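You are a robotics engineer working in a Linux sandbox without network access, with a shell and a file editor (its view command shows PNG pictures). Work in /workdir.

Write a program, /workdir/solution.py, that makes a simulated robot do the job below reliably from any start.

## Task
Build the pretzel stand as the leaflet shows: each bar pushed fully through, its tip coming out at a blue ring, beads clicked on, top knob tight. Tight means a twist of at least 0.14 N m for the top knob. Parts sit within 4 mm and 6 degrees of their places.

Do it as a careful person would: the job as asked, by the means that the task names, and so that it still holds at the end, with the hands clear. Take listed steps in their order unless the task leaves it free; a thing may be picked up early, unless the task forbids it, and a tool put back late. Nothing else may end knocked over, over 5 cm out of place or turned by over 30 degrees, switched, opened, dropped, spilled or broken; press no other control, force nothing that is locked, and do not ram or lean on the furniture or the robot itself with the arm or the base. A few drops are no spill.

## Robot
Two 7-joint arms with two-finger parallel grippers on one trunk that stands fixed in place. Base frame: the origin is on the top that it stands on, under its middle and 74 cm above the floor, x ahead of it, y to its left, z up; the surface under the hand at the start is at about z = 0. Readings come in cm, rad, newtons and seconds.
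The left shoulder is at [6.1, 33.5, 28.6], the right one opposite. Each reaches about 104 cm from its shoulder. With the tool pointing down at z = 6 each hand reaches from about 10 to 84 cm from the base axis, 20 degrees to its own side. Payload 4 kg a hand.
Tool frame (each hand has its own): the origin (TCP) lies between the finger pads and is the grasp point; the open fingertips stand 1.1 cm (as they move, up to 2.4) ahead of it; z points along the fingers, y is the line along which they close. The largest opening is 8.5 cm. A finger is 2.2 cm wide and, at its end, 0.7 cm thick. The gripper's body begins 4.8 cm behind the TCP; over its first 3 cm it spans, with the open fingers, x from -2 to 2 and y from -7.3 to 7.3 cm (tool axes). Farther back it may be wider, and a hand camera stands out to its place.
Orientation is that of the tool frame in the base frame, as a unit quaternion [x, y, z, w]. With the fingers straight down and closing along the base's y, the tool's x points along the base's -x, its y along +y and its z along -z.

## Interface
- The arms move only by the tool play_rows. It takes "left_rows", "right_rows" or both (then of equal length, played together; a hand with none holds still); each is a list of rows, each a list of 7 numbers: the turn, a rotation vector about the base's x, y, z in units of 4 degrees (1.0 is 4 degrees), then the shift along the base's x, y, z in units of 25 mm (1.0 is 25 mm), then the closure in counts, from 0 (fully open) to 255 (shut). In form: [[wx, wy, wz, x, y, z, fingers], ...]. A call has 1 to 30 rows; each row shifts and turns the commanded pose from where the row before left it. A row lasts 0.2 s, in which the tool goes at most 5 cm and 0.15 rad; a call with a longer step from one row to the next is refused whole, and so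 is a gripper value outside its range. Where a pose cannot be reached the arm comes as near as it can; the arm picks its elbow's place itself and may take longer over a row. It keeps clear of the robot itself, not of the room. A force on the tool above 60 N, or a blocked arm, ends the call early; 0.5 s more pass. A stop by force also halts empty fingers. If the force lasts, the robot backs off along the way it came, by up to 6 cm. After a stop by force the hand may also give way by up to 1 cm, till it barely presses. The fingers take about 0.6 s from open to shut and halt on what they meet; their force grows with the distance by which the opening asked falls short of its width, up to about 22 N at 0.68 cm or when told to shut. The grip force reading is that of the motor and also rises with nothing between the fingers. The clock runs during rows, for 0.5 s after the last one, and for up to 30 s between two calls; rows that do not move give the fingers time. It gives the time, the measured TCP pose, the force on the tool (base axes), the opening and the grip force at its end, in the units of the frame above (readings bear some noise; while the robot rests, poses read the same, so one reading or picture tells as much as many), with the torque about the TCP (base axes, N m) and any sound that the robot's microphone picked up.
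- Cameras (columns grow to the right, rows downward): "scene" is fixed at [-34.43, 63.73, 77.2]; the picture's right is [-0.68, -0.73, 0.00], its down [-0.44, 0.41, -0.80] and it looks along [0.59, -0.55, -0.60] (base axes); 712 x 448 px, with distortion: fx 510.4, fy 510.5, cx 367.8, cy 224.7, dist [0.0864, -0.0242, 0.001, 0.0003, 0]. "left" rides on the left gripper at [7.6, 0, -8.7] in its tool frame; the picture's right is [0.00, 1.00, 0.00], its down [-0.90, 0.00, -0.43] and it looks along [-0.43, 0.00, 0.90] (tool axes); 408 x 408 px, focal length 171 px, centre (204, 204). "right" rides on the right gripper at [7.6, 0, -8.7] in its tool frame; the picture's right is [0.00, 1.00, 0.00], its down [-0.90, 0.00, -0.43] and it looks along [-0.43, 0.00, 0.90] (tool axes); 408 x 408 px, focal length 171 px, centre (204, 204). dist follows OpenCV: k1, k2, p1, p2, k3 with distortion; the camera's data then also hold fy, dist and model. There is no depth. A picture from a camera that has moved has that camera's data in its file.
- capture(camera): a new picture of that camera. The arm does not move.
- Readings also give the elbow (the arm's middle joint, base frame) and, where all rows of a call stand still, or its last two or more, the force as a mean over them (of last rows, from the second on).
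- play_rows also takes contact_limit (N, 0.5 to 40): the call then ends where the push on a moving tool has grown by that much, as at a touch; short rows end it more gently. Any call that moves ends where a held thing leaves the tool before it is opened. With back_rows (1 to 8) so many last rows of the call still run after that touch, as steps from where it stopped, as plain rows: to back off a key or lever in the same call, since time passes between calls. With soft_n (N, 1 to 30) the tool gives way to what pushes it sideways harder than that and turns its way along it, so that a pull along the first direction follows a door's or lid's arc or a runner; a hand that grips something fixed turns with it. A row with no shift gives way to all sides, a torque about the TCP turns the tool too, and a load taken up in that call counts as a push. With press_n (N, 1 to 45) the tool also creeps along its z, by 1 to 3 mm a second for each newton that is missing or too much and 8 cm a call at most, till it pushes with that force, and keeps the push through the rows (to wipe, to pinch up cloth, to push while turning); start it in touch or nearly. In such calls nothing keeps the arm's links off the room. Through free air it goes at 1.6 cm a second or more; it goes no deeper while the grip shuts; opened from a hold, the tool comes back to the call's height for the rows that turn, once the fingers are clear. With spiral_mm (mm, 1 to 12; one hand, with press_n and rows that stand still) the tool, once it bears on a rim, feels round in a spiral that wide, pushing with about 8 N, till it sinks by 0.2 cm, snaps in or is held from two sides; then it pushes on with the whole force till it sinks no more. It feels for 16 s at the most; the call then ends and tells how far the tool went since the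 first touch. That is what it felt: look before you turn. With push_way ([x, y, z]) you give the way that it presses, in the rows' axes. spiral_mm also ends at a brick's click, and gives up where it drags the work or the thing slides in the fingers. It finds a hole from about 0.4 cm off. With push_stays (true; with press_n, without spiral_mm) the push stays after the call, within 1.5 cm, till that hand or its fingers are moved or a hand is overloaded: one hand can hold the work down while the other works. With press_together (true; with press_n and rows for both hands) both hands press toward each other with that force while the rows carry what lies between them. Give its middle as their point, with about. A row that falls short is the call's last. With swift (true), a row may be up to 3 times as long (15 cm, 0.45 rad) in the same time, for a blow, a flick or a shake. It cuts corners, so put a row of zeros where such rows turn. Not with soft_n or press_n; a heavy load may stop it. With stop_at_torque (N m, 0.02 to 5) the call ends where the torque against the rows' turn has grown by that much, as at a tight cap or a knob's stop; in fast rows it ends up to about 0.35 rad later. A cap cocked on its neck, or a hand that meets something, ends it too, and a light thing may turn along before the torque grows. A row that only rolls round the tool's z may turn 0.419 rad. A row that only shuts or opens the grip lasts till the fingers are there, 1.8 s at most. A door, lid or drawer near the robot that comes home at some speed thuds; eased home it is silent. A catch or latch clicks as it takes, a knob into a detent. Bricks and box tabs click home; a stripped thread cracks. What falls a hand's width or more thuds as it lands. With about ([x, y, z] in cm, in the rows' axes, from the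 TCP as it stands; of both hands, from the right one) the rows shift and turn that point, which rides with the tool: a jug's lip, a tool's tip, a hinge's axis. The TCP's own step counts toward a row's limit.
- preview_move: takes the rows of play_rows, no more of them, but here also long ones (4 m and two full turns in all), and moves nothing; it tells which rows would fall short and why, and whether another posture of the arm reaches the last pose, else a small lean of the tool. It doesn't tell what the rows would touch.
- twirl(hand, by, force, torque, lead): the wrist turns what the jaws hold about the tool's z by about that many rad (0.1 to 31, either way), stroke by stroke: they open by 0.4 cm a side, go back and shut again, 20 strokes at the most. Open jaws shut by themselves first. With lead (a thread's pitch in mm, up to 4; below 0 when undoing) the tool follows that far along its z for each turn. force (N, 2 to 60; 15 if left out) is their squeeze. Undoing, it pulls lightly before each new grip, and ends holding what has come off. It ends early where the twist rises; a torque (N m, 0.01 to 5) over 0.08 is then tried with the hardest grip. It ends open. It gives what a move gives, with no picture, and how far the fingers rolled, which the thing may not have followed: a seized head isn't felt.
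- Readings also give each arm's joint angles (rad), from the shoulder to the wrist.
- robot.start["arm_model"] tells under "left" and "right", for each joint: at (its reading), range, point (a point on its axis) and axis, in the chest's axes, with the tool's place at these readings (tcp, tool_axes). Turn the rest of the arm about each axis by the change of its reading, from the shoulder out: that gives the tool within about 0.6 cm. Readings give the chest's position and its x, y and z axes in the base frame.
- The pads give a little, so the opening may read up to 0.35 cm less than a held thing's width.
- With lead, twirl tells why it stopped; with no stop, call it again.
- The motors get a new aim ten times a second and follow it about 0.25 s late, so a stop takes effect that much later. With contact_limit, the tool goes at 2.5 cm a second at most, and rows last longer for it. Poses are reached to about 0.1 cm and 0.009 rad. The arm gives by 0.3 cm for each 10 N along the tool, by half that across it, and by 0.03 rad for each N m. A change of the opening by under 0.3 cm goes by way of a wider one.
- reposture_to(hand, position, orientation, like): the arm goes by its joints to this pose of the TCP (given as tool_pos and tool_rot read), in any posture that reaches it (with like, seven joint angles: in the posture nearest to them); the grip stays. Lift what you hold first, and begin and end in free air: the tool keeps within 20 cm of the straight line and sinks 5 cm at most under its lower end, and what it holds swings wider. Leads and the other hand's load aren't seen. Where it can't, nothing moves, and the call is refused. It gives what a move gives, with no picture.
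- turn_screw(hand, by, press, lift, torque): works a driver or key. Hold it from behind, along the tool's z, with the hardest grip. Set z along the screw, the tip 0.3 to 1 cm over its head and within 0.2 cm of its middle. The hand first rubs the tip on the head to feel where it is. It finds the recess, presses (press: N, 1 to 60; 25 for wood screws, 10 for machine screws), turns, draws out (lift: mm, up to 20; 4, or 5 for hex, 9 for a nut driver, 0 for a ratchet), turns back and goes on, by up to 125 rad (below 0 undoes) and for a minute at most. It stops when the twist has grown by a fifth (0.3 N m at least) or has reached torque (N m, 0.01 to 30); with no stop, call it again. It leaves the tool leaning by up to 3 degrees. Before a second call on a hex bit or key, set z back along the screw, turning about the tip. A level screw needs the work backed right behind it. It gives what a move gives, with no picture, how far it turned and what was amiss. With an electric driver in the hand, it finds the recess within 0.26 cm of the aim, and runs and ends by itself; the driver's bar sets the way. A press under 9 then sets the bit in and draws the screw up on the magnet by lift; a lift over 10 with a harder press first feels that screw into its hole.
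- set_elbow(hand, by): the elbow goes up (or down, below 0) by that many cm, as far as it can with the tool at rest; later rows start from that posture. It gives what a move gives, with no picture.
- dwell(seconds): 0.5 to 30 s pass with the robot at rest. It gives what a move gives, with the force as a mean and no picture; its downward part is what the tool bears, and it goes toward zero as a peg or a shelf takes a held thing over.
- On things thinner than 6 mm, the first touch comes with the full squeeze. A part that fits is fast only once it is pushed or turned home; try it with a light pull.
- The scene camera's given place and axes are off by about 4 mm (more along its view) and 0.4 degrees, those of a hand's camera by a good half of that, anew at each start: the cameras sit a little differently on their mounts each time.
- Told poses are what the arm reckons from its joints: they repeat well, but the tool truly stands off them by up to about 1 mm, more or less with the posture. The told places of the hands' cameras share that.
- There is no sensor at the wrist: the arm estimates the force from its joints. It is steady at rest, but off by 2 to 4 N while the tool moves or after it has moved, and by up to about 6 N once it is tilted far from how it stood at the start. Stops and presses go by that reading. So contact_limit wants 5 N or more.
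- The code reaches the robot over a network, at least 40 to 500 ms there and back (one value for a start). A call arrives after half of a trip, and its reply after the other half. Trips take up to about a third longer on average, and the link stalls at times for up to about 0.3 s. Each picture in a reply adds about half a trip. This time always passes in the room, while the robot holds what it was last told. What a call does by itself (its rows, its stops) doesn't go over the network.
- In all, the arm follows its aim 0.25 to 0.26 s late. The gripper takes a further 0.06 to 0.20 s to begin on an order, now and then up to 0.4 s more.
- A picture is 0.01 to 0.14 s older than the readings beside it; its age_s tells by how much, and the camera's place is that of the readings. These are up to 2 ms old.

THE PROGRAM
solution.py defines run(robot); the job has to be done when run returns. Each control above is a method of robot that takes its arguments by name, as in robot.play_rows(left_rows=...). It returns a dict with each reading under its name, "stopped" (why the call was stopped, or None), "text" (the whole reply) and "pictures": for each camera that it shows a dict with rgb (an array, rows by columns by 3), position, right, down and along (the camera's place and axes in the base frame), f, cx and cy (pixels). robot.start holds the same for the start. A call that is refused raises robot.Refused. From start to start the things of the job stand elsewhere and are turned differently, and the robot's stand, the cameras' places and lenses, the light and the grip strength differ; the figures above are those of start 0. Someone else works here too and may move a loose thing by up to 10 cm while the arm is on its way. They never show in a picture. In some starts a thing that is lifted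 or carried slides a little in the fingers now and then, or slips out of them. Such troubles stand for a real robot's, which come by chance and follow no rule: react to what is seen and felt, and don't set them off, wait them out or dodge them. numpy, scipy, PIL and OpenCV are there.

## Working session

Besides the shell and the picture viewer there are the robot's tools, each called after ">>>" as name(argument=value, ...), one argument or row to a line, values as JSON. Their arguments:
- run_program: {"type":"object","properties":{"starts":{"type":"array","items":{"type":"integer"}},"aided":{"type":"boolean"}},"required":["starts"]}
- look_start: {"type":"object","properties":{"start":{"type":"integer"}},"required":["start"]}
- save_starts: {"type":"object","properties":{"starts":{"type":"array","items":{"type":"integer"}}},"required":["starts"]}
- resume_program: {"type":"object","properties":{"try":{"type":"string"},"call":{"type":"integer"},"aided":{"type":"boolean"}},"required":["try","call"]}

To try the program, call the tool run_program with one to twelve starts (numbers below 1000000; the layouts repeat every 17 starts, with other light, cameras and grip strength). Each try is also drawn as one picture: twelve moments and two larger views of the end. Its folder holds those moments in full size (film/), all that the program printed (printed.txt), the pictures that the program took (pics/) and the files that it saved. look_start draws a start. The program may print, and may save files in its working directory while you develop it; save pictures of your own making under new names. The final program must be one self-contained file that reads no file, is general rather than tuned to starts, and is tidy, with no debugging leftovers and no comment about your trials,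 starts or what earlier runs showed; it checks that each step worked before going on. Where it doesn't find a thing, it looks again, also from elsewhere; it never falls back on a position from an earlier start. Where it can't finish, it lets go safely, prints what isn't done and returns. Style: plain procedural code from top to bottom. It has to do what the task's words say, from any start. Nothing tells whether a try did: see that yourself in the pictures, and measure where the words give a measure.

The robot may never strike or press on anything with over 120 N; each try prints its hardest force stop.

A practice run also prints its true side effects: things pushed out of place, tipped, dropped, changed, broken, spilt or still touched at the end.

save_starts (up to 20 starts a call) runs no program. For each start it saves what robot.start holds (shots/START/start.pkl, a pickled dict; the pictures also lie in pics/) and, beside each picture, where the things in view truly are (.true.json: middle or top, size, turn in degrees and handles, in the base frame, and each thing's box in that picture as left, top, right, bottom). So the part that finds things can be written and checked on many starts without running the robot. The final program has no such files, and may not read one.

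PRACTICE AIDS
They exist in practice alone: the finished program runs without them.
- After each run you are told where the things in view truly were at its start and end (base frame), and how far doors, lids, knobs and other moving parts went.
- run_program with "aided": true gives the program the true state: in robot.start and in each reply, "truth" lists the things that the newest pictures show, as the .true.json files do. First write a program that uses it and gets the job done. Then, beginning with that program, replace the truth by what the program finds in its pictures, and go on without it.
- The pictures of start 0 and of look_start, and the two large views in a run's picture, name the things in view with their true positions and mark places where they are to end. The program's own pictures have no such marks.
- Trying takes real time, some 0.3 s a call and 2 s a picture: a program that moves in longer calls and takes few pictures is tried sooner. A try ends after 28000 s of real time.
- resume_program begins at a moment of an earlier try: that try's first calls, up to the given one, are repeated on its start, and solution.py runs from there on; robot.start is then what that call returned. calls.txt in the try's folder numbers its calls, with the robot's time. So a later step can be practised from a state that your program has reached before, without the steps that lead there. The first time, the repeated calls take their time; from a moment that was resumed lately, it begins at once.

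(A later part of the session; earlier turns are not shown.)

```bash
cd /workdir && cat job.py
```

```text
# ---------------------------------------------------------------- looking closely

def watch(hand, target, azimuths, elevations=(40, 30, 50), ranges=(19, 23), spare=0):
    """A picture of the target from the first of these directions that the hand can take."""
    open_to(hand, 8.5)
    options = []
    for (i, azimuth), (j, elevation), (k, distance), (m, up) in product(*map(enumerate, (azimuths, elevations, ranges, (Z, -Z)))):
        out = (turn(Z, azimuth) @ turn(Y, -elevation))[:3, 0]
        camera = frame(target + distance * out, -out, np.cross(up, out)) @ turn(X, -14)
        options.append(Record(cost=0.2 * i + 0.4 * j + 0.3 * k + 0.2 * m, course=[camera @ inverse(MOUNT)]))
    go(hand, options, spare=spare)
    return look(hand)


def weakest(things):
    return min(things, key=lambda thing: thing.match)


def confirm(views, doubts, others=None):
    """Fits things anew to fresh pictures. The first picture's arm sets the frame; another arm may differ a little."""
    views = [view if view.hand == views[0].hand else copy(view, mount=copy(view.mount)) for view in views]
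    mounts = {view.mount: [0.15, 0.15, 0.15, 0.1, 0.1, 0.1] for view in views if view.hand != views[0].hand}
    others = others or {near: None for thing in doubts for near in neighbours(thing) if near not in doubts}
    found = {copy(thing): doubt for thing, doubt in doubts.items()}
    fit(views, {**found, **mounts}, others)
    if weakest(found).match < 0.7:
        wider = {copy(thing): np.multiply(doubt, 3) for thing, doubt in found.items()}
        fit(views, {**wider, **mounts}, others, reaches=(18, 14, 10, 7, 5, 3, 2, 1.5, 1.5))
        if weakest(wider).match > weakest(found).match + 0.2:
            found = wider
    if weakest(found).match < 0.45:
        raise Trouble(f"the {weakest(found).kind} is not where it was expected")
    for thing, fitted in zip(doubts, found):
        thing.pose, thing.match = fitted.pose, fitted.match
    for hand, load in state.load.items():
        if load in doubts:
            load.in_hand = inverse(tool(hand)) @ load.pose


def find_bore(thing, views):
    """The side on which a bead or the knob shows its bore as a dark spot, or None."""
    ways = lathe(*[(np.sin(a), np.cos(a)) for a in np.radians(range(-40, 90, 8))], sides=45)
    centre, darkest, bore = thing.pose[:3, 3], 0.45, None
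    for view in views:
        light = cv2.GaussianBlur(view.rgb.max(2), (0, 0), 0.8) + 3
        pixels, depth = project(view, centre + (thing.balls[0, 3] - 0.15) * ways)
        shades = sample(light / cv2.morphologyEx(light, cv2.MORPH_CLOSE, np.ones((9, 9))), pixels[None])[0]
        shades[(ways @ unit(view.pose[:3, 3] - centre) < 0.3) | (sample(view.cover, pixels[None])[0] < depth)] = 1
        if shades.min() < darkest:
            darkest, bore = shades.min(), ways[shades.argmin()]
    return bore


def examine(thing):
    """Finds out from three sides which way up a bead or the knob lies."""
    hand = "left" if thing.pose[1, 3] > 15 else "right"
    park(other(hand))
    views = []
    for azimuth in (0, 120, 240):
        with suppress(Trouble):
            views.append(watch(hand, thing.pose[:3, 3], azimuth + np.array([0, 25, -25, 50, -50]), (40, 60), (15, 18, 22)))
    fit(views, {thing: [0.4, 0.4, 0.4, 0, 0, 0]}, neighbours(thing))
    place, bore = shift(thing.pose[:3, 3]), find_bore(thing, views)
    poses = [place] + [place @ turn(Z, a) @ turn(Y, 65) for a in range(0, 360, 45)]
    if bore is not None:
        poses = [frame(place[:3, 3], -bore, X + 0.1 * Y)]
    found = best_fit(thing, poses, views, lambda trial: {trial: [0.4, 0.4, 0.4, 12, 12, 0]}, neighbours(thing))
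    if found.match < 0.5:
        raise Trouble(f"the {thing.kind} is not where it was expected")
    thing.upright = found.pose[2, 2] > 0.85
    thing.pose = shift(found.pose[:3, 3]) if thing.upright else found.pose


# ---------------------------------------------------------------- picking up and putting down

def grip(at, lean, back, flip=0):
    """The tool's pose on a part: it comes from the part's x side, leans toward its z and aims at this point of its axis."""
    return shift(0, 0, at) @ frame([0, 0, 0], -X, Z) @ turn(Y, lean) @ shift(0, 0, -back) @ turn(Z, flip)


BAR_GRIP, BEAD_GRIP, KNOB_GRIP = grip(-1.6, 45, 1.7), grip(0.74, -45, 1.28), grip(0, -90, 0.9)
WORK_GRIPS = {"post": grip(9, -45, 1.84, 180), "bar": BAR_GRIP, "bead": BEAD_GRIP, "knob": KNOB_GRIP}


def off_table(pose, width):
    """The tool's pose, raised if need be so that the fingertips stay off the table."""
    tips = apply(pose, box((-1.1, 1.1), (-width / 2 - 0.7, width / 2 + 0.7), (fingertip(width),)))
    return shift(0, 0, max(0, 0.2 - tips[:, 2].min())) @ pose


def grasps(kind, pose, grips):
    """Options for taking a part with these grips, from each side of it that is open to a hand."""
    if kind == "post":
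        sides = [(0, turn(Z, a)) for a in range(0, 360, 90) if (pose @ turn(Z, a))[2, 0] > 0.6 or pose[2, 2] > 0.7]
    elif kind == "bar" or abs(pose[2, 2]) < 0.85:
        top = turn(Z, heading(pose[2, :2]))
        sides = [(abs(a) / 12, top @ turn(Z, a)) for a in ((0, 20, -20, 35, -35) if kind == "bar" else (0,))]
    else:
        sides = [(0, turn(Z, a)) for a in range(0, 360, 20)]
    options = []
    for (cost, side), (k, hold) in product(sides, enumerate(grips)):
        goal = off_table(pose @ side @ hold, KINDS[kind].width)
        options.append(Record(cost=cost + 0.3 * k, side=side, grip=hold, course=[goal @ shift(0, 0, -6), goal, shift(0, 0, 6) @ goal]))
    return options


def leeway(thing, tight):
    """How wide the fingers open for a part and how much room they want. In a tight place they may brush its neighbours."""
    about = KINDS[thing.kind]
    return {"opening": about.width + 1, "spare": -0.7} if tight else {"opening": about.opening, "spare": 0}


def can_pick(hand, thing, grips, tight=False):
    return bool(rank(hand, grasps(thing.kind, thing.pose, grips), [thing], [other(hand)], **leeway(thing, tight)))


def take(hand, thing, goal):
    """Moves the open hand in along its fingers and shuts it on a part."""
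    move(hand, goal @ shift(0, 0, -2.5))
    settle(hand, goal)
    shut_on(hand, KINDS[thing.kind].width)
    thing.width, thing.in_hand, thing.rested = read(hand, "opening"), inverse(tool(hand)) @ thing.pose, thing.pose
    state.load[hand] = thing


def pick(hand, thing, grips, tight=False):
    """Takes a part up, after a fresh look at it."""
    options, room = grasps(thing.kind, thing.pose, grips), leeway(thing, tight)
    if not rank(hand, options, [thing], **room):
        park(other(hand))
    open_to(hand, room["opening"])
    option = go(hand, options, touched=[thing], **room)
    confirm([look(hand)], resting(thing))
    goal = off_table(thing.pose @ option.side @ option.grip, KINDS[thing.kind].width)
    if thing.kind != "post":
        thing.pose = thing.pose @ option.side
    take(hand, thing, goal)
    glide(hand, 6 * Z, limit=None)
    confirm([look(hand)], held(hand))


def carried(hand, pose):
    """The tool's pose that brings its load to this pose."""
    return pose @ inverse(state.load[hand].in_hand)


def from_path(balls, start, end):
    """How far these balls are, along the table, from the straight path between two points."""
    way = (end - start)[:2]
    along = np.clip((balls[:, :2] - start[:2]) @ way / max(way @ way, 1e-6), 0, 1)
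    return np.linalg.norm(balls[:, :2] - start[:2] - np.outer(along, way), axis=1) - balls[:, 3]


def free_places(thing, hand):
    """Poses on the bare table, out of the stand's way, from which the part can be taken for its job."""
    about = KINDS[thing.kind]
    if thing.kind == "post":
        rest = about.rests[0] @ turn(Z, -90 * round(heading(thing.rested[2, :2]) / 90))
    else:
        rest = shift(-1, 0, 0.9) @ turn(Y, 2) @ LYING if thing.kind == "bar" else about.rests[0]
    balls = np.vstack([obstacles(hand, [other(hand)]), shoulders()])
    start, end = state.foot.pose[:3, 3], (state.site or state.foot).pose[:3, 3]
    wanted = np.array([34, 38 if about.hand == "left" else -20, 0]) + state.random.normal(0, 5 * state.variety, 3)
    spots = sorted(CELLS[::10, ::10].reshape(-1, 3), key=lambda spot: np.linalg.norm(spot - wanted))
    for spot, a in product(spots, range(0, 360, 30) if len(about.headings) > 1 else [0]):
        pose = shift(spot) @ turn(Z, a) @ rest
        body = placed(pose, thing.balls)
        if (max(outside(state.table, body[:, :3])) < -8 and min(outside(state.leaflet, body[:, :3])) > 3
                and from_path(body, start, end).min() > 11 and distances(body[None, :, :3], body[:, 3], balls).min() > 3
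                and rank(about.hand, grasps(thing.kind, pose, [WORK_GRIPS[thing.kind]])[::5], [thing], [thing, other(about.hand)], about.opening)):
            yield pose


def put_down(hand):
    """Lays the load on a free place; a bead or the knob is turned toward standing upright as far as the grip allows."""
    thing = state.load[hand]
    round_part = thing.kind in ROUND
    tilt = max(0, np.degrees(np.arccos(np.clip(inverse(thing.in_hand)[2, 2], -1, 1) * -1)) - 48) if round_part else 0
    options = []
    for k, place in enumerate(islice(free_places(thing, hand), 150)):
        poses = [place @ turn(Z, a) @ turn(Y, -tilt) for a in (range(0, 360, 30) if round_part else [0])]
        ways = [Record(cost=0.1 * k, pose=pose, course=[shift(0, 0, 5) @ goal, goal, goal @ shift(0, 0, -5)])
                for pose in poses for goal in [off_table(carried(hand, pose), thing.width)]]
        if rank(hand, ways, absent=[other(hand)]):
            options += ways
        if len(options) >= 4 * len(ways):
            break
    if not options:
        raise Trouble(f"there is no free place for the {thing.kind}")
    option = go(hand, options)
    with suppress(Trouble):
        confirm([look(hand)], held(hand))
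    glide(hand, *gap(tool(hand), off_table(carried(hand, option.pose), thing.width)), pace=0.5, limit=7)
    open_to(hand, KINDS[thing.kind].opening)
    withdraw(hand, 5)
    thing.pose = shift(*thing.pose[:2, 3], option.pose[2, 3]) @ frame([0, 0, 0], option.pose[:3, 2], option.pose[:3, 0])
    thing.upright = thing.upright and thing.pose[2, 2] > 0.99


def any_grips(thing):
    """The grips that will do for shifting a part as it lies, the best first."""
    if thing.kind not in ROUND:
        places, back = ((11.5, 8, 15, 5, 18, 2.5, 21), 1.5) if thing.kind == "post" else ((-1.6, -4, -6), 1.7)
        return [grip(at, lean, back, flip) for at in places for lean in (0, 25, -25, 45, -45) for flip in (0, 180)]
    if thing.pose[2, 2] > 0.85:
        return [grip(0, -90, 1.6), BEAD_GRIP, grip(0.5, -30, 1.4)]
    tilt, back = np.degrees(np.arccos(max(thing.pose[2, 2], -1))), 2.95 - KINDS[thing.kind].width / 2
    return [grip(0, tilt - lean - 90, back, flip) for lean in (45, 30, 10, -20) for flip in (0, 180)]


def shift_aside(thing):
    """Brings a part to a handier place with whichever hand and grip can get at it; a round one, if need be, from any side."""
    poses = [thing.pose, shift(thing.pose[:3, 3])] if thing.kind in ROUND else [thing.pose]
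    first = KINDS[thing.kind].hand
    for pose, tight, hand in product(poses, (False, True), (first, other(first))):
        thing.pose = pose
        if can_pick(hand, thing, any_grips(thing), tight):
            pick(hand, thing, any_grips(thing), tight)
            put_down(hand)
            return
    raise Trouble(f"no hand can get at the {thing.kind}")


def make_ready(kind):
    """A part of this kind that lies so that its hand can take it for the job; one is shifted if there is none."""
    for _ in range(5):
        parts = sorted(loose(kind), key=lambda thing: (kind in ROUND and not thing.upright, -thing.pose[0, 3]))
        if not parts:
            raise Trouble(f"no {kind} is to be seen")
        for thing in parts:
            if kind in ROUND and not thing.upright:
                examine(thing)
            if (thing.upright or kind not in ROUND) and can_pick(KINDS[kind].hand, thing, [WORK_GRIPS[kind]]):
                return thing
        shift_aside(parts[state.troubles % len(parts)])
    raise Trouble(f"the {kind} could not be brought within reach")


def fetch(thing):
    pick(KINDS[thing.kind].hand, thing, [WORK_GRIPS[thing.kind]])


# ---------------------------------------------------------------- the post

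def wiggle(hand, way, radius):
    """Presses the load along a way while it is turned to and fro and led round in small circles."""
    phase = np.linspace(0, 2 * np.pi, 25)[:, None]
    across, along = frame([0, 0, 0], way, X + Y + Z)[:3, :2].T
    circles = radius * np.sin(phase / 2) * (np.cos(3 * phase) * across + np.sin(3 * phase) * along)
    path = np.hstack([5 * np.sin(2 * phase) * way / 4, circles / 2.5])
    play(hand, np.diff(path, axis=0), press_n=7, push_way=way.tolist(), about=(state.load[hand].pose - tool(hand))[:3, 3].tolist())


def set_post():
    """Stands the post in the foot's socket."""
    post, foot = make_ready("post"), state.foot
    park("left")
    fetch(post)
    option = go("right", [Record(cost=0, side=turn(Z, a), course=[carried("right", foot.pose @ turn(Z, a) @ shift(0, 0, z)) for z in (7, 0)])
                          for a in range(0, 360, 90)], touched=[foot])
    foot.pose = foot.pose @ option.side
    foot_doubt = {foot: [0.7, 0.7, 0.01, 0, 0, 0.5]}
    confirm([look("right")], foot_doubt)
    move("right", carried("right", foot.pose @ shift(0, 0, 3.3)))
    across = heading(tool("right")[:3, 1])
    try:
        watch("left", apply(foot.pose, [0, 0, 5]), [across + side + a for a in (0, 20, -20, 40, -40) for side in (0, 180)], (25, 35), (24, 29), 3)
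        hands = HANDS[::-1]
    except Trouble:
        hands = ["right"]
    for _ in range(3):
        for _ in range(2):
            confirm([look(hand) for hand in hands], {**held("right"), **foot_doubt})
            settle("right", carried("right", foot.pose @ shift(0, 0, 3)))
        glide("right", -3.5 * Z, pace=0.3, limit=7)
        if post.pose[2, 3] > foot.pose[2, 3] + 0.3:
            wiggle("right", -Z, 0.15)
        confirm([look(hand) for hand in hands], {**held("right"), **foot_doubt})
        if post.pose[2, 3] < foot.pose[2, 3] + 0.6:
            break
        glide("right", (foot.pose[2, 3] + 3.3 - post.pose[2, 3]) * Z, limit=None)
    else:
        raise Trouble("the post did not go into the foot")
    open_to("right", 5.5)
    withdraw("right")
    post.pose = frame(foot.pose[:3, 3], Z, post.pose[:3, 0])
    views = [look(hand) for hand in hands]
    confirm(views, {post: [0.3, 0.3, 0.3, 1, 1, 2], foot: [0.3, 0.3, 0.05, 0, 0, 0]})
    if post.pose[2, 3] > foot.pose[2, 3] + 0.35:
        raise Trouble("the post does not sit fully in the foot")
    quarters = [post.pose @ turn(Z, a) for a in range(0, 360, 90)]
    seen = best_fit(post, quarters, views, lambda trial: {trial: STAND_DOUBT}, [foot])
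    if seen.pose[:3, 0] @ post.pose[:3, 0] < 0.9:
        raise Trouble("the post's holes are not on the sides where they were expected")
< truncated lines 297-394 >
...  return
    base = frame(stand.pose[:3, 3], Z, stand.pose[:3, 0])
    options = [Record(cost=abs(by) / 90, by=by, course=[base @ turn(Z, a) @ grip(24.5, -90, 8),
                                                         *[base @ turn(Z, a + by * share) @ grip(24.5, -90, 0) for share in np.linspace(0, 1, 7)]])
               for by in (angle, angle - 360 * np.sign(angle)) for a in range(0, 360, 90)]
    park("left")
    open_to("right", 6.5)
    option = go("right", options, touched=[stand])
    move("right", option.course[1])
    shut_on("right", 3.2)
    start = tool("right")
    glide("right", [0, 0, 0], np.radians(option.by) * Z, limit=None)
    turned = turn(Z, heading(tool("right")[:3, 0]) - heading(start[:3, 0]))
    for thing in state.seated:
        thing.pose = base @ turned @ inverse(base) @ thing.pose
    stand.pose = base @ turned
    open_to("right", 6.5)
    withdraw("right", 8)


# ---------------------------------------------------------------- the bars and their beads

def side_view(k, depth):
    """A picture by the right hand from beside bar k, aimed at this depth along it."""
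    hole = state.stand.pose @ entry(k)
    return watch("right", apply(hole, [0, 0, depth]), [heading(hole[:3, 2]) + side * a for a in (75, 60, 90, 45) for side in (1, -1)])


def hold_post(k):
    goal = state.stand.pose @ holding(k)
    open_to("right", 5.5)
    go("right", [Record(cost=0, course=[goal @ shift(0, 0, -6), goal])], touched=[state.stand, *state.seated])
    settle("right", goal)
    shut_on("right", 3.0)


def at_hole(k, depth, rise=0):
    """The left tool's pose that brings its bar this far short of its seat in hole k."""
    return carried("left", state.stand.pose @ entry(k) @ shift(rise, 0, -depth))


def thread_bar(k):
    """The left hand fetches a bar and enters its tip into hole k, while the right one holds the post."""
    stand = state.stand
    fetch(make_ready("bar"))
    go("left", [Record(cost=0, course=[at_hole(k, depth) for depth in (15, 7, 0)])], touched=[stand])
    side_view(k, -3)
    for _ in range(2):
        confirm([look("left"), look("right")], {**held("left"), stand: STAND_DOUBT})
        settle("left", at_hole(k, 12.8))
    hold_post(k)
    for rise in (0, 0.15, -0.15, 0.3, -0.3):
        confirm([look("left")], {stand: [0.3, 0.3, 0, 0.3, 0.3, 1]})
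        settle("left", at_hole(k, 12.2, rise))
        way = (stand.pose @ entry(k))[:3, 2]
        if glide("left", 3.2 * way, pace=0.3, limit=7):
            return
        glide("left", -1.5 * way, limit=None)
    raise Trouble("the bar did not go into its hole")


def short_of_seat(bar, k):
    return -(inverse(state.stand.pose @ entry(k)) @ bar.pose)[2, 3]


def set_bar(k):
    """Pushes a bar fully through hole k: a new one, or one that hangs in there already. The right hand stays on the post."""
    if state.seated:
        bar = state.seated[0]
        confirm([side_view(k, 0)], {state.stand: STAND_DOUBT, bar: [0.3, 0.3, 0.5, 2, 2, 0]})
        hold_post(k)
        if short_of_seat(bar, k) < 0.3:
            return
        open_to("left", KINDS["bar"].opening)
        go("left", [Record(cost=0, course=[bar.pose @ BAR_GRIP @ shift(0, 0, d) for d in (-6, 0)])], touched=[state.stand, bar])
        take("left", bar, bar.pose @ BAR_GRIP)
        settle("left", at_hole(k, short_of_seat(bar, k)))
    else:
        thread_bar(k)
    bar, way = state.load["left"], (state.stand.pose @ entry(k))[:3, 2]
    for _ in range(5):
        if short_of_seat(bar, k) > 0.3:
            glide("left", (short_of_seat(bar, k) + 0.3) * way, pace=0.4, limit=9)
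        if short_of_seat(bar, k) > 0.4:
            wiggle("left", way, 0.35)
    open_to("left", KINDS["bar"].opening)
    withdraw("left")
    state.seated = [bar, *state.seated[1:]]
    if short_of_seat(bar, k) > 0.7:
        raise Trouble("the bar stuck in its hole")


def pushes(bar, fingers, distance):
    """Options for pushing an end of a bar by this distance with the side of the shut fingers."""
    way = -np.sign(fingers[2, 3]) * Z
    return [Record(cost=abs(a) / 30, course=[bar @ turn(Z, a) @ shift(way * step) @ fingers for step in (-2, distance)])
            for a in (0, 25, -25, 50, -50, 70, -70)]


def push(hand, options, limit):
    """Makes one of these pushes. Tells whether it met limit N."""
    open_to(hand, 0)
    option = go(hand, options, touched=[state.stand, *state.seated])
    settle(hand, option.course[0] @ shift(-1.2, 0, 0))
    return not glide(hand, *gap(tool(hand), option.course[1]), pace=0.15, limit=limit)


def ease_off(hand, way):
    glide(hand, 0.9 * way, pace=0.1, limit=None)
    glide(hand, 1.6 * way, limit=None)


def set_bead(bar, bead):
    """Presses the bead in the right hand onto the tip of a bar whose head is backed by the left hand."""

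    def before_tip(roll, *place):
        return carried("right", bar.pose @ shift(0, 0, 12.55) @ shift(place) @ turn(Z, roll))

    def depth_on_tip():
        return 12.55 - (inverse(bar.pose) @ bead.pose)[2, 3] - (tool("left")[:3, 3] - backed) @ way

    for offset in ([0, 0], [0, 0], [0.25, 0], [-0.25, 0], [0, 0.25], [0, -0.25]):
        option = go("right", [Record(cost=abs(roll) / 15, roll=roll, course=[before_tip(roll, *place) for place in places])
                              for roll, side in product(range(-45, 46, 15), (8, -8))
                              for places in [[(7, side, -3.5), (7, -side, -3.5), (0, 0, 2.5), (0, 0, -1.5)]]], touched=[bar])
        views = [look("right")]
        move("right", option.course[1], None)
        views.append(look("right"))
        confirm(views, {bar: [0.3, 0.3, 0.3, 1.5, 1.5, 0]})
        confirm(views[1:], held("right"))
        way, backed = -bar.pose[:3, 2], tool("left")[:3, 3]
        move("right", before_tip(option.roll, 0, 0, 2.5), None)
        settle("right", before_tip(option.roll, *offset, 0.6))
        glide("right", 2.2 * way, pace=0.15, limit=6)
        if depth_on_tip() > 0.3 and not state.snapped:
            glide("right", 1.3 * way, pace=0.15, limit=14)
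        if state.snapped or depth_on_tip() > 0.45:
            break
        glide("right", -3 * way, limit=None)
    else:
        raise Trouble("the bead did not go onto the bar")
    glide("right", -0.4 * way, pace=0.25, limit=None)
    open_to("right", 4)
    withdraw("right")
    bead.pose = bar.pose @ shift(0, 0, 11.5)
    state.seated.append(bead)


def stand_shape(seats):
    """The shape of the post with the parts of these seats on it."""
    return SHAPES["post"] + [piece(part.colour, apply(SEATS[n][1], part.corners))
                             for n in seats for part in SHAPES[SEATS[n][0]] if part.facing is None]


def secure():
    """From now on the seated parts count as one body with the stand."""
    for thing in state.seated:
        state.stand.balls = np.vstack([state.stand.balls, placed(SEATS[state.secured][1], thing.balls)])
        state.things.remove(thing)
        state.secured += 1
    state.stand.shape = stand_shape(range(1, state.secured))
    state.seated, state.snapped = [], False


def out_of_seat(k):
    """How far the bead of bar k stands in from its place and above it, as it does when the bar has slid back."""
    views, seat = [side_view(k, depth) for depth in (-3, 6)], 2 * k + 2
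    confirm(views, {state.stand: STAND_DOUBT})
    rest = copy(state.stand, shape=stand_shape(n for n in range(1, max(state.secured, seat)) if n != seat))
    place = state.stand.pose @ SEATS[seat][1]
    bead = new_thing("bead", place)
    confirm(views, {bead: [0.3, 0.3, 0.5, 0, 0, 0]}, [rest])
    rise, _, ahead = (inverse(place) @ bead.pose)[:3, 3]
    return -ahead, rise


def see_home(k):
    """Makes sure that bar k is fully through; if it has slid back a little, it is pushed home. Tells whether it was home."""
    for tries, allowed in enumerate((0.13, 0.2, 0.28, 0.28)):
        back, rise = out_of_seat(k)
        if back < allowed and (tries or rise < 0.18):
            return tries == 0
        hole = state.stand.pose @ entry(k)
        options = pushes(hole, BACKING, 0.4 + 0.15 * tries)
        hands = HANDS if hole[1, 2] < 0.5 else HANDS[::-1]
        hand = next((hand for hand in hands if rank(hand, options, [state.stand, *state.seated], [other(hand)], 0)), hands[0])
        park(other(hand))
        push(hand, options, 6)
        ease_off(hand, -hole[:3, 2])
        park(hand)
    raise Trouble("a bar is not fully through")


def build_level(k):
    """Bar k goes through the post and its bead is clicked on."""
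    turn_stand(k)
    if len(state.seated) < 2:
        state.snapped = False
        make_ready("bead")
    set_bar(k)
    bar, hole = state.seated[0], state.stand.pose @ entry(k)
    push("left", pushes(hole, BACKING, 0.7), 6)
    bar.pose, backing = hole, tool("left")
    open_to("right", 5.5)
    withdraw("right")
    if len(state.seated) < 2:
        fetch(make_ready("bead"))
        if np.linalg.norm(gap(tool("left"), backing)[0]) > 0.5:
            open_to("left", 0)
            go("left", [Record(cost=0, course=[shift(-2 * hole[:3, 2]) @ backing, backing])], touched=[bar])
            settle("left", backing)
        set_bead(bar, state.load["right"])
    pressed = state.snapped
    if not pressed:
        pressed = push("right", pushes(bar.pose, PUSHING, 2), 19)
        glide("right", 2.5 * hole[:3, 2], limit=None)
    glide("left", 0.5 * hole[:3, 2], pace=0.15, limit=None)
    ease_off("left", -hole[:3, 2])
    park("left")
    state.seated[1].pose = bar.pose @ shift(0, 0, 11.5)
    if not state.snapped and not (pressed and out_of_seat(k)[0] > -0.2):
        raise Trouble("the bead has not clicked home")
    see_home(k)
    secure()


# ---------------------------------------------------------------- the knob

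def screw_on_knob():
    """Screws the knob tight while the left hand keeps the stand from turning by the head of the top bar."""
    stand = state.stand
    turn_stand(3)
    knob = state.seated[0] if state.seated else make_ready("knob")
    park("left")
    if state.seated:
        open_to("right", 5.2)
    else:
        fetch(knob)
    bar = stand.pose @ entry(3)
    open_to("left", 4.5)
    option = go("left", [Record(cost=abs(lean - 80) / 20 + abs(roll) / 90, grip=hold, course=[bar @ hold @ shift(0, 0, -5), bar @ hold])
                         for lean in (80, 90, 65) for roll in (0, 180) for hold in [steadying(lean, roll)]], touched=[stand])
    confirm([look("left")], {stand: STAND_DOUBT})
    settle("left", stand.pose @ entry(3) @ option.grip)
    shut_on("left", 2.3)
    top = frame(apply(stand.pose, [0, 0, 27.6]), Z, bar[:3, 2])
    go("right", [Record(cost=abs(np.cos(np.radians(a))), course=[top @ turn(Z, a) @ shift(0, 0, z) @ KNOB_GRIP for z in (4, 0)])
                 for a in range(0, 360, 30)], touched=[stand, knob])
    if state.seated:
        confirm([look("right"), look("left")], {stand: STAND_DOUBT, knob: [0.3, 0.3, 0.3, 0, 0, 0]})
        settle("right", frame(knob.pose[:3, 3], Z, -tool("right")[:3, 0]) @ KNOB_GRIP)
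    else:
        for _ in range(2):
            confirm([look("right"), look("left")], {stand: STAND_DOUBT, **held("right")})
            settle("right", shift(apply(stand.pose, [0, 0, 28.3]) - knob.pose[:3, 3]) @ tool("right"))
        glide("right", -1.5 * Z, pace=0.15, limit=5)
        state.load["right"], state.seated = None, [knob]
    for _ in range(6):
        reply = call("twirl", hand="right", by=12, force=20, torque=0.25, lead=1.0)
        if reply["stopped"]:
            break
    state.closure["right"] = 0
    open_to("right", 5.5)
    withdraw("right")
    knob.pose = stand.pose @ SEATS[-1][1]
    confirm([look("left"), look("right")], {stand: STAND_DOUBT, knob: [0.2, 0.2, 0.4, 0, 0, 0]})
    open_to("left", 4.5)
    withdraw("left")
    if "torque asked for" not in str(reply["stopped"]) or (inverse(stand.pose) @ knob.pose)[2, 3] > 26.8 + 0.3:
        raise Trouble("the knob is not tight on the post")
    secure()


# ---------------------------------------------------------------- the whole job

def begin(robot):
    state.robot, state.reading = robot, robot.start
    state.arms, state.chest = robot.start["arm_model"], np.array(robot.start["chest position"])
    state.closure = {hand: 0 for hand in HANDS}
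    state.load = {hand: None for hand in HANDS}
    state.mount = {hand: Record(pose=np.eye(4), shape=None, known=False) for hand in HANDS}
    state.things, state.seated, state.clutter = [], [], np.zeros((0, 4))
    state.room = state.stand = state.site = None
    state.secured = state.troubles = state.variety = 0
    state.snapped = False
    state.table_tone = {}
    state.leaflet = np.array([plane(-X, 25 * X), plane(Z, 28 * Z)])
    state.random = np.random.default_rng(0)


def get_bearings():
    """Raises both hands and finds the table's edges from there."""
    for hand in HANDS:
        glide(hand, (HIGH - tool(hand)[2, 3]) * Z, limit=None)
    find_room(shares([look(hand) for hand in HANDS], 0))


def let_go():
    """Frees both hands: holds are opened, loads are laid down."""
    for hand in HANDS:
        if not state.load[hand]:
            if read(hand, "opening") > 0.5:
                open_to(hand, min(8.5, read(hand, "opening") + 2))
            if clearance(hand, read(hand, "joint angles")[None], obstacles(hand), read(hand, "opening")) < 1:
                withdraw(hand)
    for hand in HANDS:
        if state.load[hand]:
            put_down(hand)


def build():
    if not state.stand:
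        set_post()
    if state.secured == 1 and not state.seated:
        slide_stand()
    for k in range(4):
        if state.secured == 1 + 2 * k:
            build_level(k)
    if state.secured < len(SEATS):
        screw_on_knob()
    park("left")
    for _ in range(3):
        if all([see_home(k) for k in range(4)]):
            break
    park("right")


def give_up():
    """Frees and clears the hands as far as that can be done, and tells what is left undone."""
    for _ in range(3):
        with suppress(Trouble, state.robot.Refused):
            if state.room is not None:
                let_go()
                for hand in HANDS:
                    park(hand)
            break
    steps = ["the post", *[f"{kind} {k + 1}" for k in range(4) for kind in ("bar", "bead")], "the top knob", "the last check of the bars"]
    print(f"Not done: {', '.join(steps[state.secured:])}.")


def run(robot):
    begin(robot)
    setbacks = defaultdict(int)
    while setbacks[state.secured] < 8 and state.troubles < 24:
        try:
            if state.room is None:
                get_bearings()
            let_go()
            survey()
            build()
            print("The pretzel stand is built.")
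            return
        except (Trouble, robot.Refused) as trouble:
            print(f"Trouble: {trouble}.")
            setbacks[state.secured] += 1
            state.troubles += 1
            state.variety = 0.5
    give_up()
```

```bash
cd /workdir && sed -n 295,398p job.py
```

```text
    if seen.pose[:3, 0] @ post.pose[:3, 0] < 0.9:
        raise Trouble("the post's holes are not on the sides where they were expected")
    state.stand, state.secured = post, 1


def holding(k):
    """The tool's pose on the post while bar k goes in: from the far side, a little above the hole."""
    return turn(Z, ENTRY_SIDES[k] + 180) @ grip(min(HOLE_HEIGHTS[k] + 2.2, 23.2), -45, 1.84, 180)


BACKING, PUSHING = grip(-10.75, 0, 1.2, 180), grip(13.65, 0, 1.2)


def steadying(lean, roll):
    return grip(-8.42, lean, 1.0, roll)


def standing(site, k):
    """The stand's pose at the site when hole k is being worked on."""
    return site.pose @ turn(Z, -ENTRY_SIDES[k])


def choose_site():
    """The place and heading for the stand at which both arms have room for all steps and the least is in the way."""
    start = state.foot.pose[:3, 3]
    small = loose("bead") + loose("knob")
    fixed = np.vstack([obstacles("left", [*small, state.foot, state.stand, "right"]), shoulders()])
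    sites = []
    for spot in [start, *CELLS[::7, ::7].reshape(-1, 3) + 3 * Z]:
        if (spot[0] > 15 and outside(state.table, spot) < -16 and outside(state.leaflet, spot * [1, 1, 0]) > 12
                and (from_path(fixed, start, spot) > np.minimum(8.5, from_path(fixed, start, start) - 0.1)).all()):
            in_way = [thing for thing in small if from_path(placed(thing.pose, thing.balls), start, spot)[0] < 8.3]
            crowding = sum(np.linalg.norm(thing.pose[:2, 3] - spot[:2]) < 12 for thing in small)
            cost = np.linalg.norm(spot[:2] - [37, 3]) / 6 + np.linalg.norm(spot - start) / 30 + 1.5 * len(in_way) + 0.4 * crowding
            sites += [Record(pose=frame(spot, Z, level(90 + a)), in_way=in_way, cost=cost + abs(a) / 12) for a in (0, 12, -12, 24, -24, 36, -36)]
    sites.sort(key=lambda site: site.cost)
    jobs = [("right", 3, [[inverse(entry(3)) @ turn(Z, a) @ shift(0, 0, z) @ KNOB_GRIP for z in (33, 24)] for a in (0, 180)]),
            ("left", 3, [[steadying(80, 0) @ shift(0, 0, d) for d in (-5, 0)]])]
    for k in (0, 3):
        jobs += [("left", k, [[shift(0, 0, d) @ BAR_GRIP for d in (-15, 0)]]), ("left", k, [[BACKING]]), ("right", k, [[PUSHING]]),
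                 ("right", k, [[inverse(entry(k)) @ holding(k) @ shift(0, 0, d) for d in (-6, 0)]]),
                 ("right", k, [[shift(0, 0, 15) @ BEAD_GRIP]])]
    for spare, first in product((2.0, 0.5), range(0, min(len(sites), 900), 30)):
        fitting = sites[first:first + 30]
        for hand, k, courses in jobs:
            options = [Record(cost=0, site=site, course=standing(site, k) @ entry(k) @ np.array(course))
                       for site, course in product(fitting, courses)]
            good = rank(hand, options, absent=[*state.things, other(hand)], opening=4, spare=spare) if options else []
            fitting = [site for site in fitting if any(option.site is site for option in good)]
        if fitting:
            return fitting[0]
    raise Trouble("there is no room to build the stand")


def find_foot(hand):
    confirm([look(hand)], {state.foot: [0.3, 0.3, 0, 0, 0, 0]})
    state.stand.pose = frame(state.foot.pose[:3, 3], Z, state.stand.pose[:3, 0])


def slide_stand():
    """Slides the foot with the post to its site, after clearing the way."""
    state.site = choose_site()
    for thing in state.site.in_way:
        if not thing.upright:
            examine(thing)
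        shift_aside(thing)
    way = (state.site.pose[:3, 3] - state.foot.pose[:3, 3]) * [1, 1, 0]
    if np.linalg.norm(way) < 1.5:
        return
    options = []
    for side, lean, by in product(range(0, 360, 90), (-45, -35, -55), range(-120, 121, 40)):
        hold = turn(Z, side) @ grip(4.7, lean, 1.84, 180)
        course = [shift(way * share) @ state.stand.pose @ turn(Z, by * share) @ hold for share in np.linspace(0, 1, 5)]
        options.append(Record(cost=abs(lean + 45) / 15 + abs(by) / 60, grip=hold, by=by,
                              course=[course[0] @ shift(0, 0, -6), *course, course[-1] @ shift(0, 0, -6)]))
    hand = "right" if rank("right", options, [state.stand, state.foot], ["left"], 5.5) else "left"
    park(other(hand))
    open_to(hand, 5.5)
    option = go(hand, options, touched=[state.stand, state.foot])
    find_foot(hand)
    settle(hand, state.stand.pose @ option.grip)
    shut_on(hand, 3.0)
    goal = shift(way + 0.03 * Z) @ state.stand.pose @ turn(Z, option.by) @ option.grip
    arrived = glide(hand, *gap(state.stand.pose @ option.grip, goal), pace=0.5, limit=18)
    pose = tool(hand) @ inverse(option.grip)
    state.foot.pose = frame([*pose[:2, 3], state.foot.pose[2, 3]], Z, pose[:3, 0])
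    state.stand.pose = state.foot.pose.copy()
    open_to(hand, 5.5)
    withdraw(hand)
    if not arrived:
        raise Trouble("the stand met something as it slid")
    find_foot(hand)


def turn_stand(k):
    """Turns the stand by the top of its post till the plain mouth of hole k faces the left arm."""
    stand = state.stand
    angle = (heading(standing(state.site, k)[:3, 0]) - heading(stand.pose[:3, 0]) + 180) % 360 - 180
    if abs(angle) < 6:
        return
    base = frame(stand.pose[:3, 3], Z, stand.pose[:3, 0])
    options = [Record(cost=abs(by) / 90, by=by, course=[base @ turn(Z, a) @ grip(24.5, -90, 8),
                                                         *[base @ turn(Z, a + by * share) @ grip(24.5, -90, 0) for share in np.linspace(0, 1, 7)]])
               for by in (angle, angle - 360 * np.sign(angle)) for a in range(0, 360, 90)]
```

```bash
cd /workdir && cat see.py
```

```text
# ---------------------------------------------------------------- the table from above

CELL = 0.3
CELLS = np.stack(np.meshgrid(np.arange(-30, 90, CELL), np.arange(-80, 85, CELL), 0.0, indexing="ij"), -1)[:, :, 0]


def colours(view, height):
    """A view laid onto a level plane: which cells show, and which have each colour, as judged against the table."""
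    pixels, depth = project(view, (CELLS + height * Z).reshape(-1, 3))
    pixels, depth = pixels.reshape(*CELLS.shape[:2], 2), depth.reshape(CELLS.shape[:2])
    shown = (depth > 2) & (pixels > 1).all(-1) & (pixels < np.array(view.rgb.shape[1::-1]) - 2).all(-1)
    shown &= sample(view.cover, pixels) > depth
    red, _, blue = np.log(sample(cv2.GaussianBlur(view.rgb, (0, 0), 0.7), pixels) + 3).transpose(2, 0, 1)
    if view.hand not in state.table_tone:
        state.table_tone[view.hand] = np.percentile((red - blue)[shown & (abs(CELLS[..., 0] - 28) < 17) & (abs(CELLS[..., 1]) < 35)], 25)
    tones, places = np.dstack([red - blue, red]), CELLS + Z
    warmth, light = red - blue - state.table_tone[view.hand], 0 * red
    for _ in range(3):
        table = (shown & (abs(warmth) < 0.07))[::5, ::5]
        if table.sum() > 200:
            trend = np.linalg.lstsq(places[::5, ::5][table], tones[::5, ::5][table], rcond=None)[0]
            warmth, light = (tones - places @ trend).transpose(2, 0, 1)
    return shown, {"table": abs(warmth) < 0.07, "blue": warmth < -0.35, "warm": warmth > 0.3, "light": (warmth > 0.25) & (light > -0.05)}


def shares(views, height):
    """For each colour and cell, the share of the views showing that cell which see this colour there."""
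    seen, sums = np.zeros(CELLS.shape[:2], np.float32), {}
    for view in views:
        shown, masks = colours(view, height)
        seen += shown
        sums = {colour: sums.get(colour, 0) + (mask & shown).astype(np.float32) for colour, mask in masks.items()}
    return {colour: np.where(seen > 0, total / np.maximum(seen, 1), np.nan) for colour, total in sums.items()}


def largest_patch(mask, width):
    """The cells of the largest patch that is at least this wide."""
    mask = cv2.morphologyEx(mask.astype(np.uint8), cv2.MORPH_OPEN, np.ones((int(width / CELL) | 1,) * 2))
    count, labels, sizes, _ = cv2.connectedComponentsWithStats(mask)
    if count < 2:
        raise Trouble("the table and the leaflet cannot be made out")
    return CELLS[labels == 1 + sizes[1:, cv2.CC_STAT_AREA].argmax()][::7]


def straight_side(points, headings):
    """Of these outward headings, the one along which the points end in the longest straight edge."""
    reaches = (points @ level(a) for a in headings)
    return level(headings[np.argmax([(reach > np.percentile(reach, 99.8) - 1.5).sum() for reach in reaches])])


def find_room(seen):
    """The table stands in a corner: walls run along its far and right sides."""
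    points = largest_patch(seen["table"] > 0.6, 3)
    ahead = straight_side(points, np.arange(-65, 25, 0.5))
    sides = [ahead, np.cross(ahead, Z), -ahead, np.cross(Z, ahead)]
    state.table = np.array([[*side, max((points @ side).max(), (shoulders()[:, :3] @ side).max() + 10)] for side in sides])
    state.room = np.vstack([state.table + np.outer([-1.5, -1.5, 25, 30], [0, 0, 0, 1]), plane(-Z, 0 * Z), plane(Z, 100 * Z)])


def find_leaflet(seen):
    """The leaflet leans back from its front edge; the arms keep out of the wedge behind that."""
    paper = cv2.blur(((seen["table"] < 0.25) & (seen["warm"] < 0.6)).astype(np.float32), (7, 7)) > 0.5
    points = largest_patch(paper & (outside(state.table, CELLS) < -1), 4)
    front = straight_side(points, heading(state.table[2]) + np.arange(-40, 40, 0.5))
    along, edge = np.cross(front, Z), (points @ front).max() * front
    ends = points[(edge - points) @ front < 6] @ along
    state.leaflet = np.array([plane(front + 0.5 * Z, edge), plane(Z, 27 * Z),
                              [*along, max(ends.max(), ends.min() + 42) + 1], [*-along, 1 - ends.min()]])


# ---------------------------------------------------------------- finding the parts

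LYING = frame([0, 0, 0], X, Z)
KINDS = {
    "foot": Record(colour="warm", rests=[shift(0, 0, 3)], headings=[0], least=0.5, variants=[turn(Z, a) for a in range(0, 90, 11)]),
    "post": Record(colour="warm", rests=[shift(-11.4, 0, z) @ LYING for z in (1.5, 3, 4.5)], headings=range(0, 180, 3), least=0.55,
                   variants=[end @ turn(Z, a) for end in (np.eye(4), shift(0, 0, 22.8) @ turn(X, 180)) for a in range(0, 360, 90)],
                   width=3.0, opening=5.5, hand="right"),
    "bar": Record(colour="light", rests=[shift(-1, 0, z) @ LYING for z in (1.6, 3.5)], headings=range(0, 360, 4), least=0.6,
                  variants=[np.eye(4), shift(0, 0, 1.9) @ turn(X, 180)], width=1.5, opening=3.0, hand="left"),
    "knob": Record(colour="warm", rests=[shift(0, 0, 1.8)], headings=[0], least=0.45, variants=[np.eye(4)],
                   width=3.4, opening=5.2, hand="right"),
    "bead": Record(colour="blue", rests=[shift(0, 0, 1.05), shift(0, 0, 4.1)], headings=[0], least=0.3, variants=[np.eye(4)],
                   width=2.25, opening=4.0, hand="right"),
}
ROUND = ("bead", "knob")
SEATS = [("post", np.eye(4)),
         *[(kind, entry(k) @ shift(0, 0, depth)) for k in range(4) for kind, depth in (("bar", 0), ("bead", 11.5))],
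         ("knob", shift(0, 0, 26.8))]
STAND_DOUBT = [0.3, 0.3, 0.1, 0.7, 0.7, 2]
LOOKOUTS = [((36, 20), (36, -20)), ((14, 10), (24, -45)), ((36, 50), (52, -25))]


def new_thing(kind, pose):
    return Record(kind=kind, shape=SHAPES[kind], balls=BALLS[kind], pose=pose, match=0, upright=False)


def copy(thing, **changes):
    return Record(**{**vars(thing), **changes})


def loose(kind):
    return [thing for thing in state.things if thing.kind == kind and thing is not state.stand and thing not in state.seated]


def neighbours(thing):
    """What else may stand in the way of seeing this thing."""
    return [near for near in state.things if near is not thing
            and (near is state.stand or np.linalg.norm(near.pose[:2, 3] - thing.pose[:2, 3]) < 25)]


def doubts_along(thing, axes, shifts, turns):
    """Doubts that are given along the axes of this pose, in the thing's own axes. Round parts keep their turn."""
    shifts, turns = np.sqrt(np.square([shifts, turns]) @ np.square(axes[:3, :3].T @ thing.pose[:3, :3]))
    return {thing: [*shifts, *turns * (thing.kind not in ROUND)]}


def resting(thing):
    """The doubts about a thing at rest. A bar may lie on its rack or on the table; all else lies flat."""
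    lift, tilt = (0.3, 1) if thing.kind == "bar" else (0.01, 0.02)
    return doubts_along(thing, np.eye(4), [0.7, 0.7, lift], [tilt, tilt, 3])


def leaning(thing):
    """The doubts about a post or bar that may have fallen onto other things."""
    return doubts_along(thing, np.eye(4), [1, 1, 1.5], [8, 8, 3])


def held(hand):
    """The doubts about a part that may have slid between the fingers."""
    return doubts_along(state.load[hand], tool(hand), [0.25, 0.08, 0.25], [0.8, 2, 0.8])


def footprint(kind, pose, corner=CELLS[0, 0], size=CELLS.shape[:2], margin=0.0):
    """The cells that a part covers when seen from straight above."""
    mask = np.zeros(size, np.uint8)
    for part in SHAPES[kind]:
        cells = (apply(pose, part.corners) - corner)[:, 1::-1] / CELL
        cv2.fillConvexPoly(mask, cv2.convexHull(np.round(cells * 16).astype(np.int32)), 1, shift=4)
    return cv2.distanceTransform(1 - mask, cv2.DIST_L2, 3) * CELL <= margin


def mean_over(layer, window):
    return cv2.filter2D(layer, -1, (window / window.sum()).astype(np.float32))


def likely_poses(kind, layers, taken):
    """Resting poses in which this kind of part fills its outline with its colour and has none around it, best first.

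    Once something has gone wrong, a part may also lie on others. Over the foot, wood cannot be told by its colour.
    """
    about = KINDS[kind]
    half = int(abs(apply(about.rests[0], np.vstack([part.corners for part in SHAPES[kind]]))[:, :2]).max() / CELL) + 8
    best, which, poses = np.zeros(taken.shape, np.float32), np.zeros(taken.shape, int), []
    on_foot = footprint("foot", state.foot.pose, margin=0.8) if kind not in ("foot", "bead") else np.zeros_like(taken)
    for rest in about.rests if state.troubles else about.rests[:1]:
        share = np.nan_to_num(layers(rest[2, 3])[about.colour], nan=0.2) * ~taken * ~on_foot
        fill = share + np.float32(0.5) * on_foot if rest[2, 3] > 2 else share
        for pose in (turn(Z, a) @ rest for a in about.headings):
            body, rim, ring = (footprint(kind, pose, -half * CELL, (2 * half + 1,) * 2, margin) for margin in (0, 0.5, 1.4))
            score = mean_over(fill, body) - mean_over(share, ring & ~rim)
            which[score > best], best = len(poses), np.maximum(best, score)
            poses.append(pose)
    while (best * ~taken).max() > 0.35:
        cell = np.unravel_index((best * ~taken).argmax(), best.shape)
        pose = shift(CELLS[cell]) @ poses[which[cell]]
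        best[footprint(kind, pose, margin=0.6)] = 0
        yield pose


def best_fit(thing, poses, views, doubts_about, others=()):
    """Of a thing's fits from several first guesses, the one that the pictures confirm best."""
    trials = [copy(thing, pose=pose) for pose in poses]
    for trial in trials:
        fit(views, doubts_about(trial), others)
    return max(trials, key=lambda trial: trial.match)


def fit_fallen(guess, views):
    """The best fit of a post or bar that may slope and be partly hidden: first its line, then its ends, then its marks."""
    others, variants = neighbours(guess), KINDS[guess.kind].variants
    plain = copy(guess, shape=[part for part in guess.shape if part.facing is None])
    middle = shift(guess.balls[:, :3].mean(0))
    slopes = [guess.pose @ middle @ turn(Y, a) @ inverse(middle) for a in (0, 7, -7, 14, -14)]
    line = best_fit(plain, slopes, views, leaning, others).pose
    ends = [line @ shift(0, 0, d) @ end for d in range(-6, 7, 2) for end in variants[::len(variants) // 2]]
    place = best_fit(plain, ends, views, leaning, others).pose
    return best_fit(guess, [place @ variant for variant in variants], views, leaning, others)


def find_parts(kind, count, views, layers, taken):
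    """Adds to the known things up to count parts of this kind, lying on cells that are not yet taken."""

    def accept(thing):
        body = footprint(kind, thing.pose)
        if thing.match > about.least and len(loose(kind)) < count and (body & taken).sum() < 0.7 * body.sum():
            state.things.append(thing)
            taken[footprint(kind, thing.pose, margin=0.8)] |= kind != "foot"

    about, doubtful = KINDS[kind], []
    for pose in islice(likely_poses(kind, layers, taken), count + 4 if count else 0):
        guess = new_thing(kind, pose)
        thing = best_fit(guess, [pose @ variant for variant in about.variants], views, resting, neighbours(guess))
        if state.troubles and kind in ("post", "bar") and thing.match < 0.8:
            thing = max(thing, fit_fallen(guess, views), key=lambda trial: trial.match)
        if thing.match > about.least + 0.15:
            accept(thing)
        else:
            doubtful.append(thing)
        if len(loose(kind)) == count:
            break
    for thing in sorted(doubtful, key=lambda thing: -thing.match):
        accept(thing)
    return loose(kind)


def find_stand(views):
    """Finds the post in the foot, and those parts of the step in hand that sit at their places already.

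    A post that has not gone fully down counts as loose.
    """
    known = state.stand or new_thing("post", state.foot.pose)
    base = frame(state.foot.pose[:3, 3], Z, known.pose[:3, 0])
    stand = best_fit(known, [base @ turn(Z, a) for a in range(0, 360, 45)], views,
                     lambda trial: {trial: [0.3, 0.3, 0.05, 0.3, 0.3, 15]}, [state.foot])
    if stand.match < 0.5:
        return
    state.things.append(stand)
    if not state.stand and stand.pose[2, 3] > state.foot.pose[2, 3] + 0.35:
        return
    state.stand, state.secured = stand, max(state.secured, 1)
    for kind, seat in SEATS[state.secured:state.secured + 2]:
        seat = state.seated[0].pose @ shift(0, 0, 11.5) if state.seated else stand.pose @ seat
        depths = range(-9, 1) if kind == "bar" else (0, 0.6)
        part = best_fit(new_thing(kind, seat), [seat @ shift(0, 0, d) for d in depths], views,
                        lambda trial: {trial: [0.1, 0.1, 0.5, 1, 1, 0]}, state.things)
        if part.match < 0.55:
            break
        state.seated.append(part)
        state.things.append(part)


def find_things(views):
    """Makes out the room and all parts anew. Tells whether none is missing."""
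    before, layers = state.things, cache(partial(shares, views))
    find_room(layers(0))
    find_leaflet(layers(0))
    taken = (outside(state.table, CELLS) > 0) | (outside(state.leaflet, CELLS) < 0)
    state.things, state.seated = [], []
    for pose in islice(likely_poses("foot", layers, taken), 1):
        fit(views, {**resting(new_thing("foot", pose)), **{mount: [0.3] * 6 for mount in state.mount.values() if not mount.known}})
    if find_parts("foot", 1, views, layers, taken):
        state.foot, = state.things
        find_stand(views)
        if not state.stand and not loose("post"):
            find_parts("post", 1, views, layers, taken)
    if not loose("post") and state.stand not in state.things:
        state.things += [thing for thing in before if thing is state.stand]
        return False
    if state.stand:
        views = [copy(view, cover=view.cover.copy()) for view in views]
        for view, thing in product(views, [state.stand, *state.seated]):
            cover(view, [apply(thing.pose, part.corners) for part in thing.shape if part.facing is None])
        layers = cache(partial(shares, views))
    due = [kind for kind, _ in SEATS[state.secured + len(state.seated):]]
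    found = [len(find_parts(kind, due.count(kind), views, layers, taken)) == due.count(kind) for kind in ("bar", "knob", "bead")]
    for thing in state.things:
        thing.upright = not state.troubles or any(old.upright and np.linalg.norm(old.pose[:3, 3] - thing.pose[:3, 3]) < 0.6 for old in before)
    cells = CELLS[::4, ::4][((layers(1.05)["warm"] > 0.6) & ~taken & ~footprint("foot", state.foot.pose, margin=0.8))[::4, ::4]]
    state.clutter = np.column_stack([cells + 0.4 * Z, np.full(len(cells), 0.7)])
    return all(found)


def look_round(hand, spot):
    """Pictures all round from over this spot or near it, between which only the wrist rolls."""
    park(other(hand))
    steps = [[x, y, 0] for x in range(-18, 19, 6) for y in range(-18, 19, 6)]
    option = go(hand, [Record(cost=np.linalg.norm(step) / 2, way=way,
                              course=[frame(np.add(spot, step), -Z, level(a + way * b)) for b in range(0, 289, 36)])
                       for step in steps for way in (1, -1) for a in range(0, 360, 30)])
    views = [look(hand)]
    for _ in range(4):
        play(hand, [[0, 0, option.way * 6, 0, 0, 0]] * 3)
        views.append(look(hand))
    return views


def calibrate(hand):
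    """Finds how the camera sits on the hand, by rolling it close over the foot and the post."""
    post, = loose("post")
    views = look_round(hand, [*(state.foot.pose[:2, 3] + apply(post.pose, [0, 0, 11.4])[:2]) / 2, 14])
    doubts = {trial: resting(trial)[trial] for trial in map(copy, state.things)}
    fit(views, {**doubts, state.mount[hand]: [0.3] * 6}, reaches=(8, 8, 6, 4, 3, 2, 2, 1.5, 1.5))
    if max(thing.match for thing in doubts if thing.kind in ("foot", "post")) < 0.7:
        state.mount[hand].pose = np.eye(4)
        raise Trouble(f"the {hand} camera could not be checked against the parts")
    state.mount[hand].known = True


def survey():
    """Looks over the table, from further places as long as a part is missing."""
    views = []
    for spots in LOOKOUTS:
        for hand, spot in zip(HANDS, spots):
            views += look_round(hand, [*spot, HIGH])
        complete = find_things(views)
        unknown = [hand for hand in HANDS[::-1] if not state.mount[hand].known]
        if unknown and loose("post"):
            for hand in unknown:
                calibrate(hand)
            complete = find_things(views)
        if complete:
            break
    if not loose("post") and state.stand not in state.things:
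        raise Trouble("the foot or the post is not to be seen")
```

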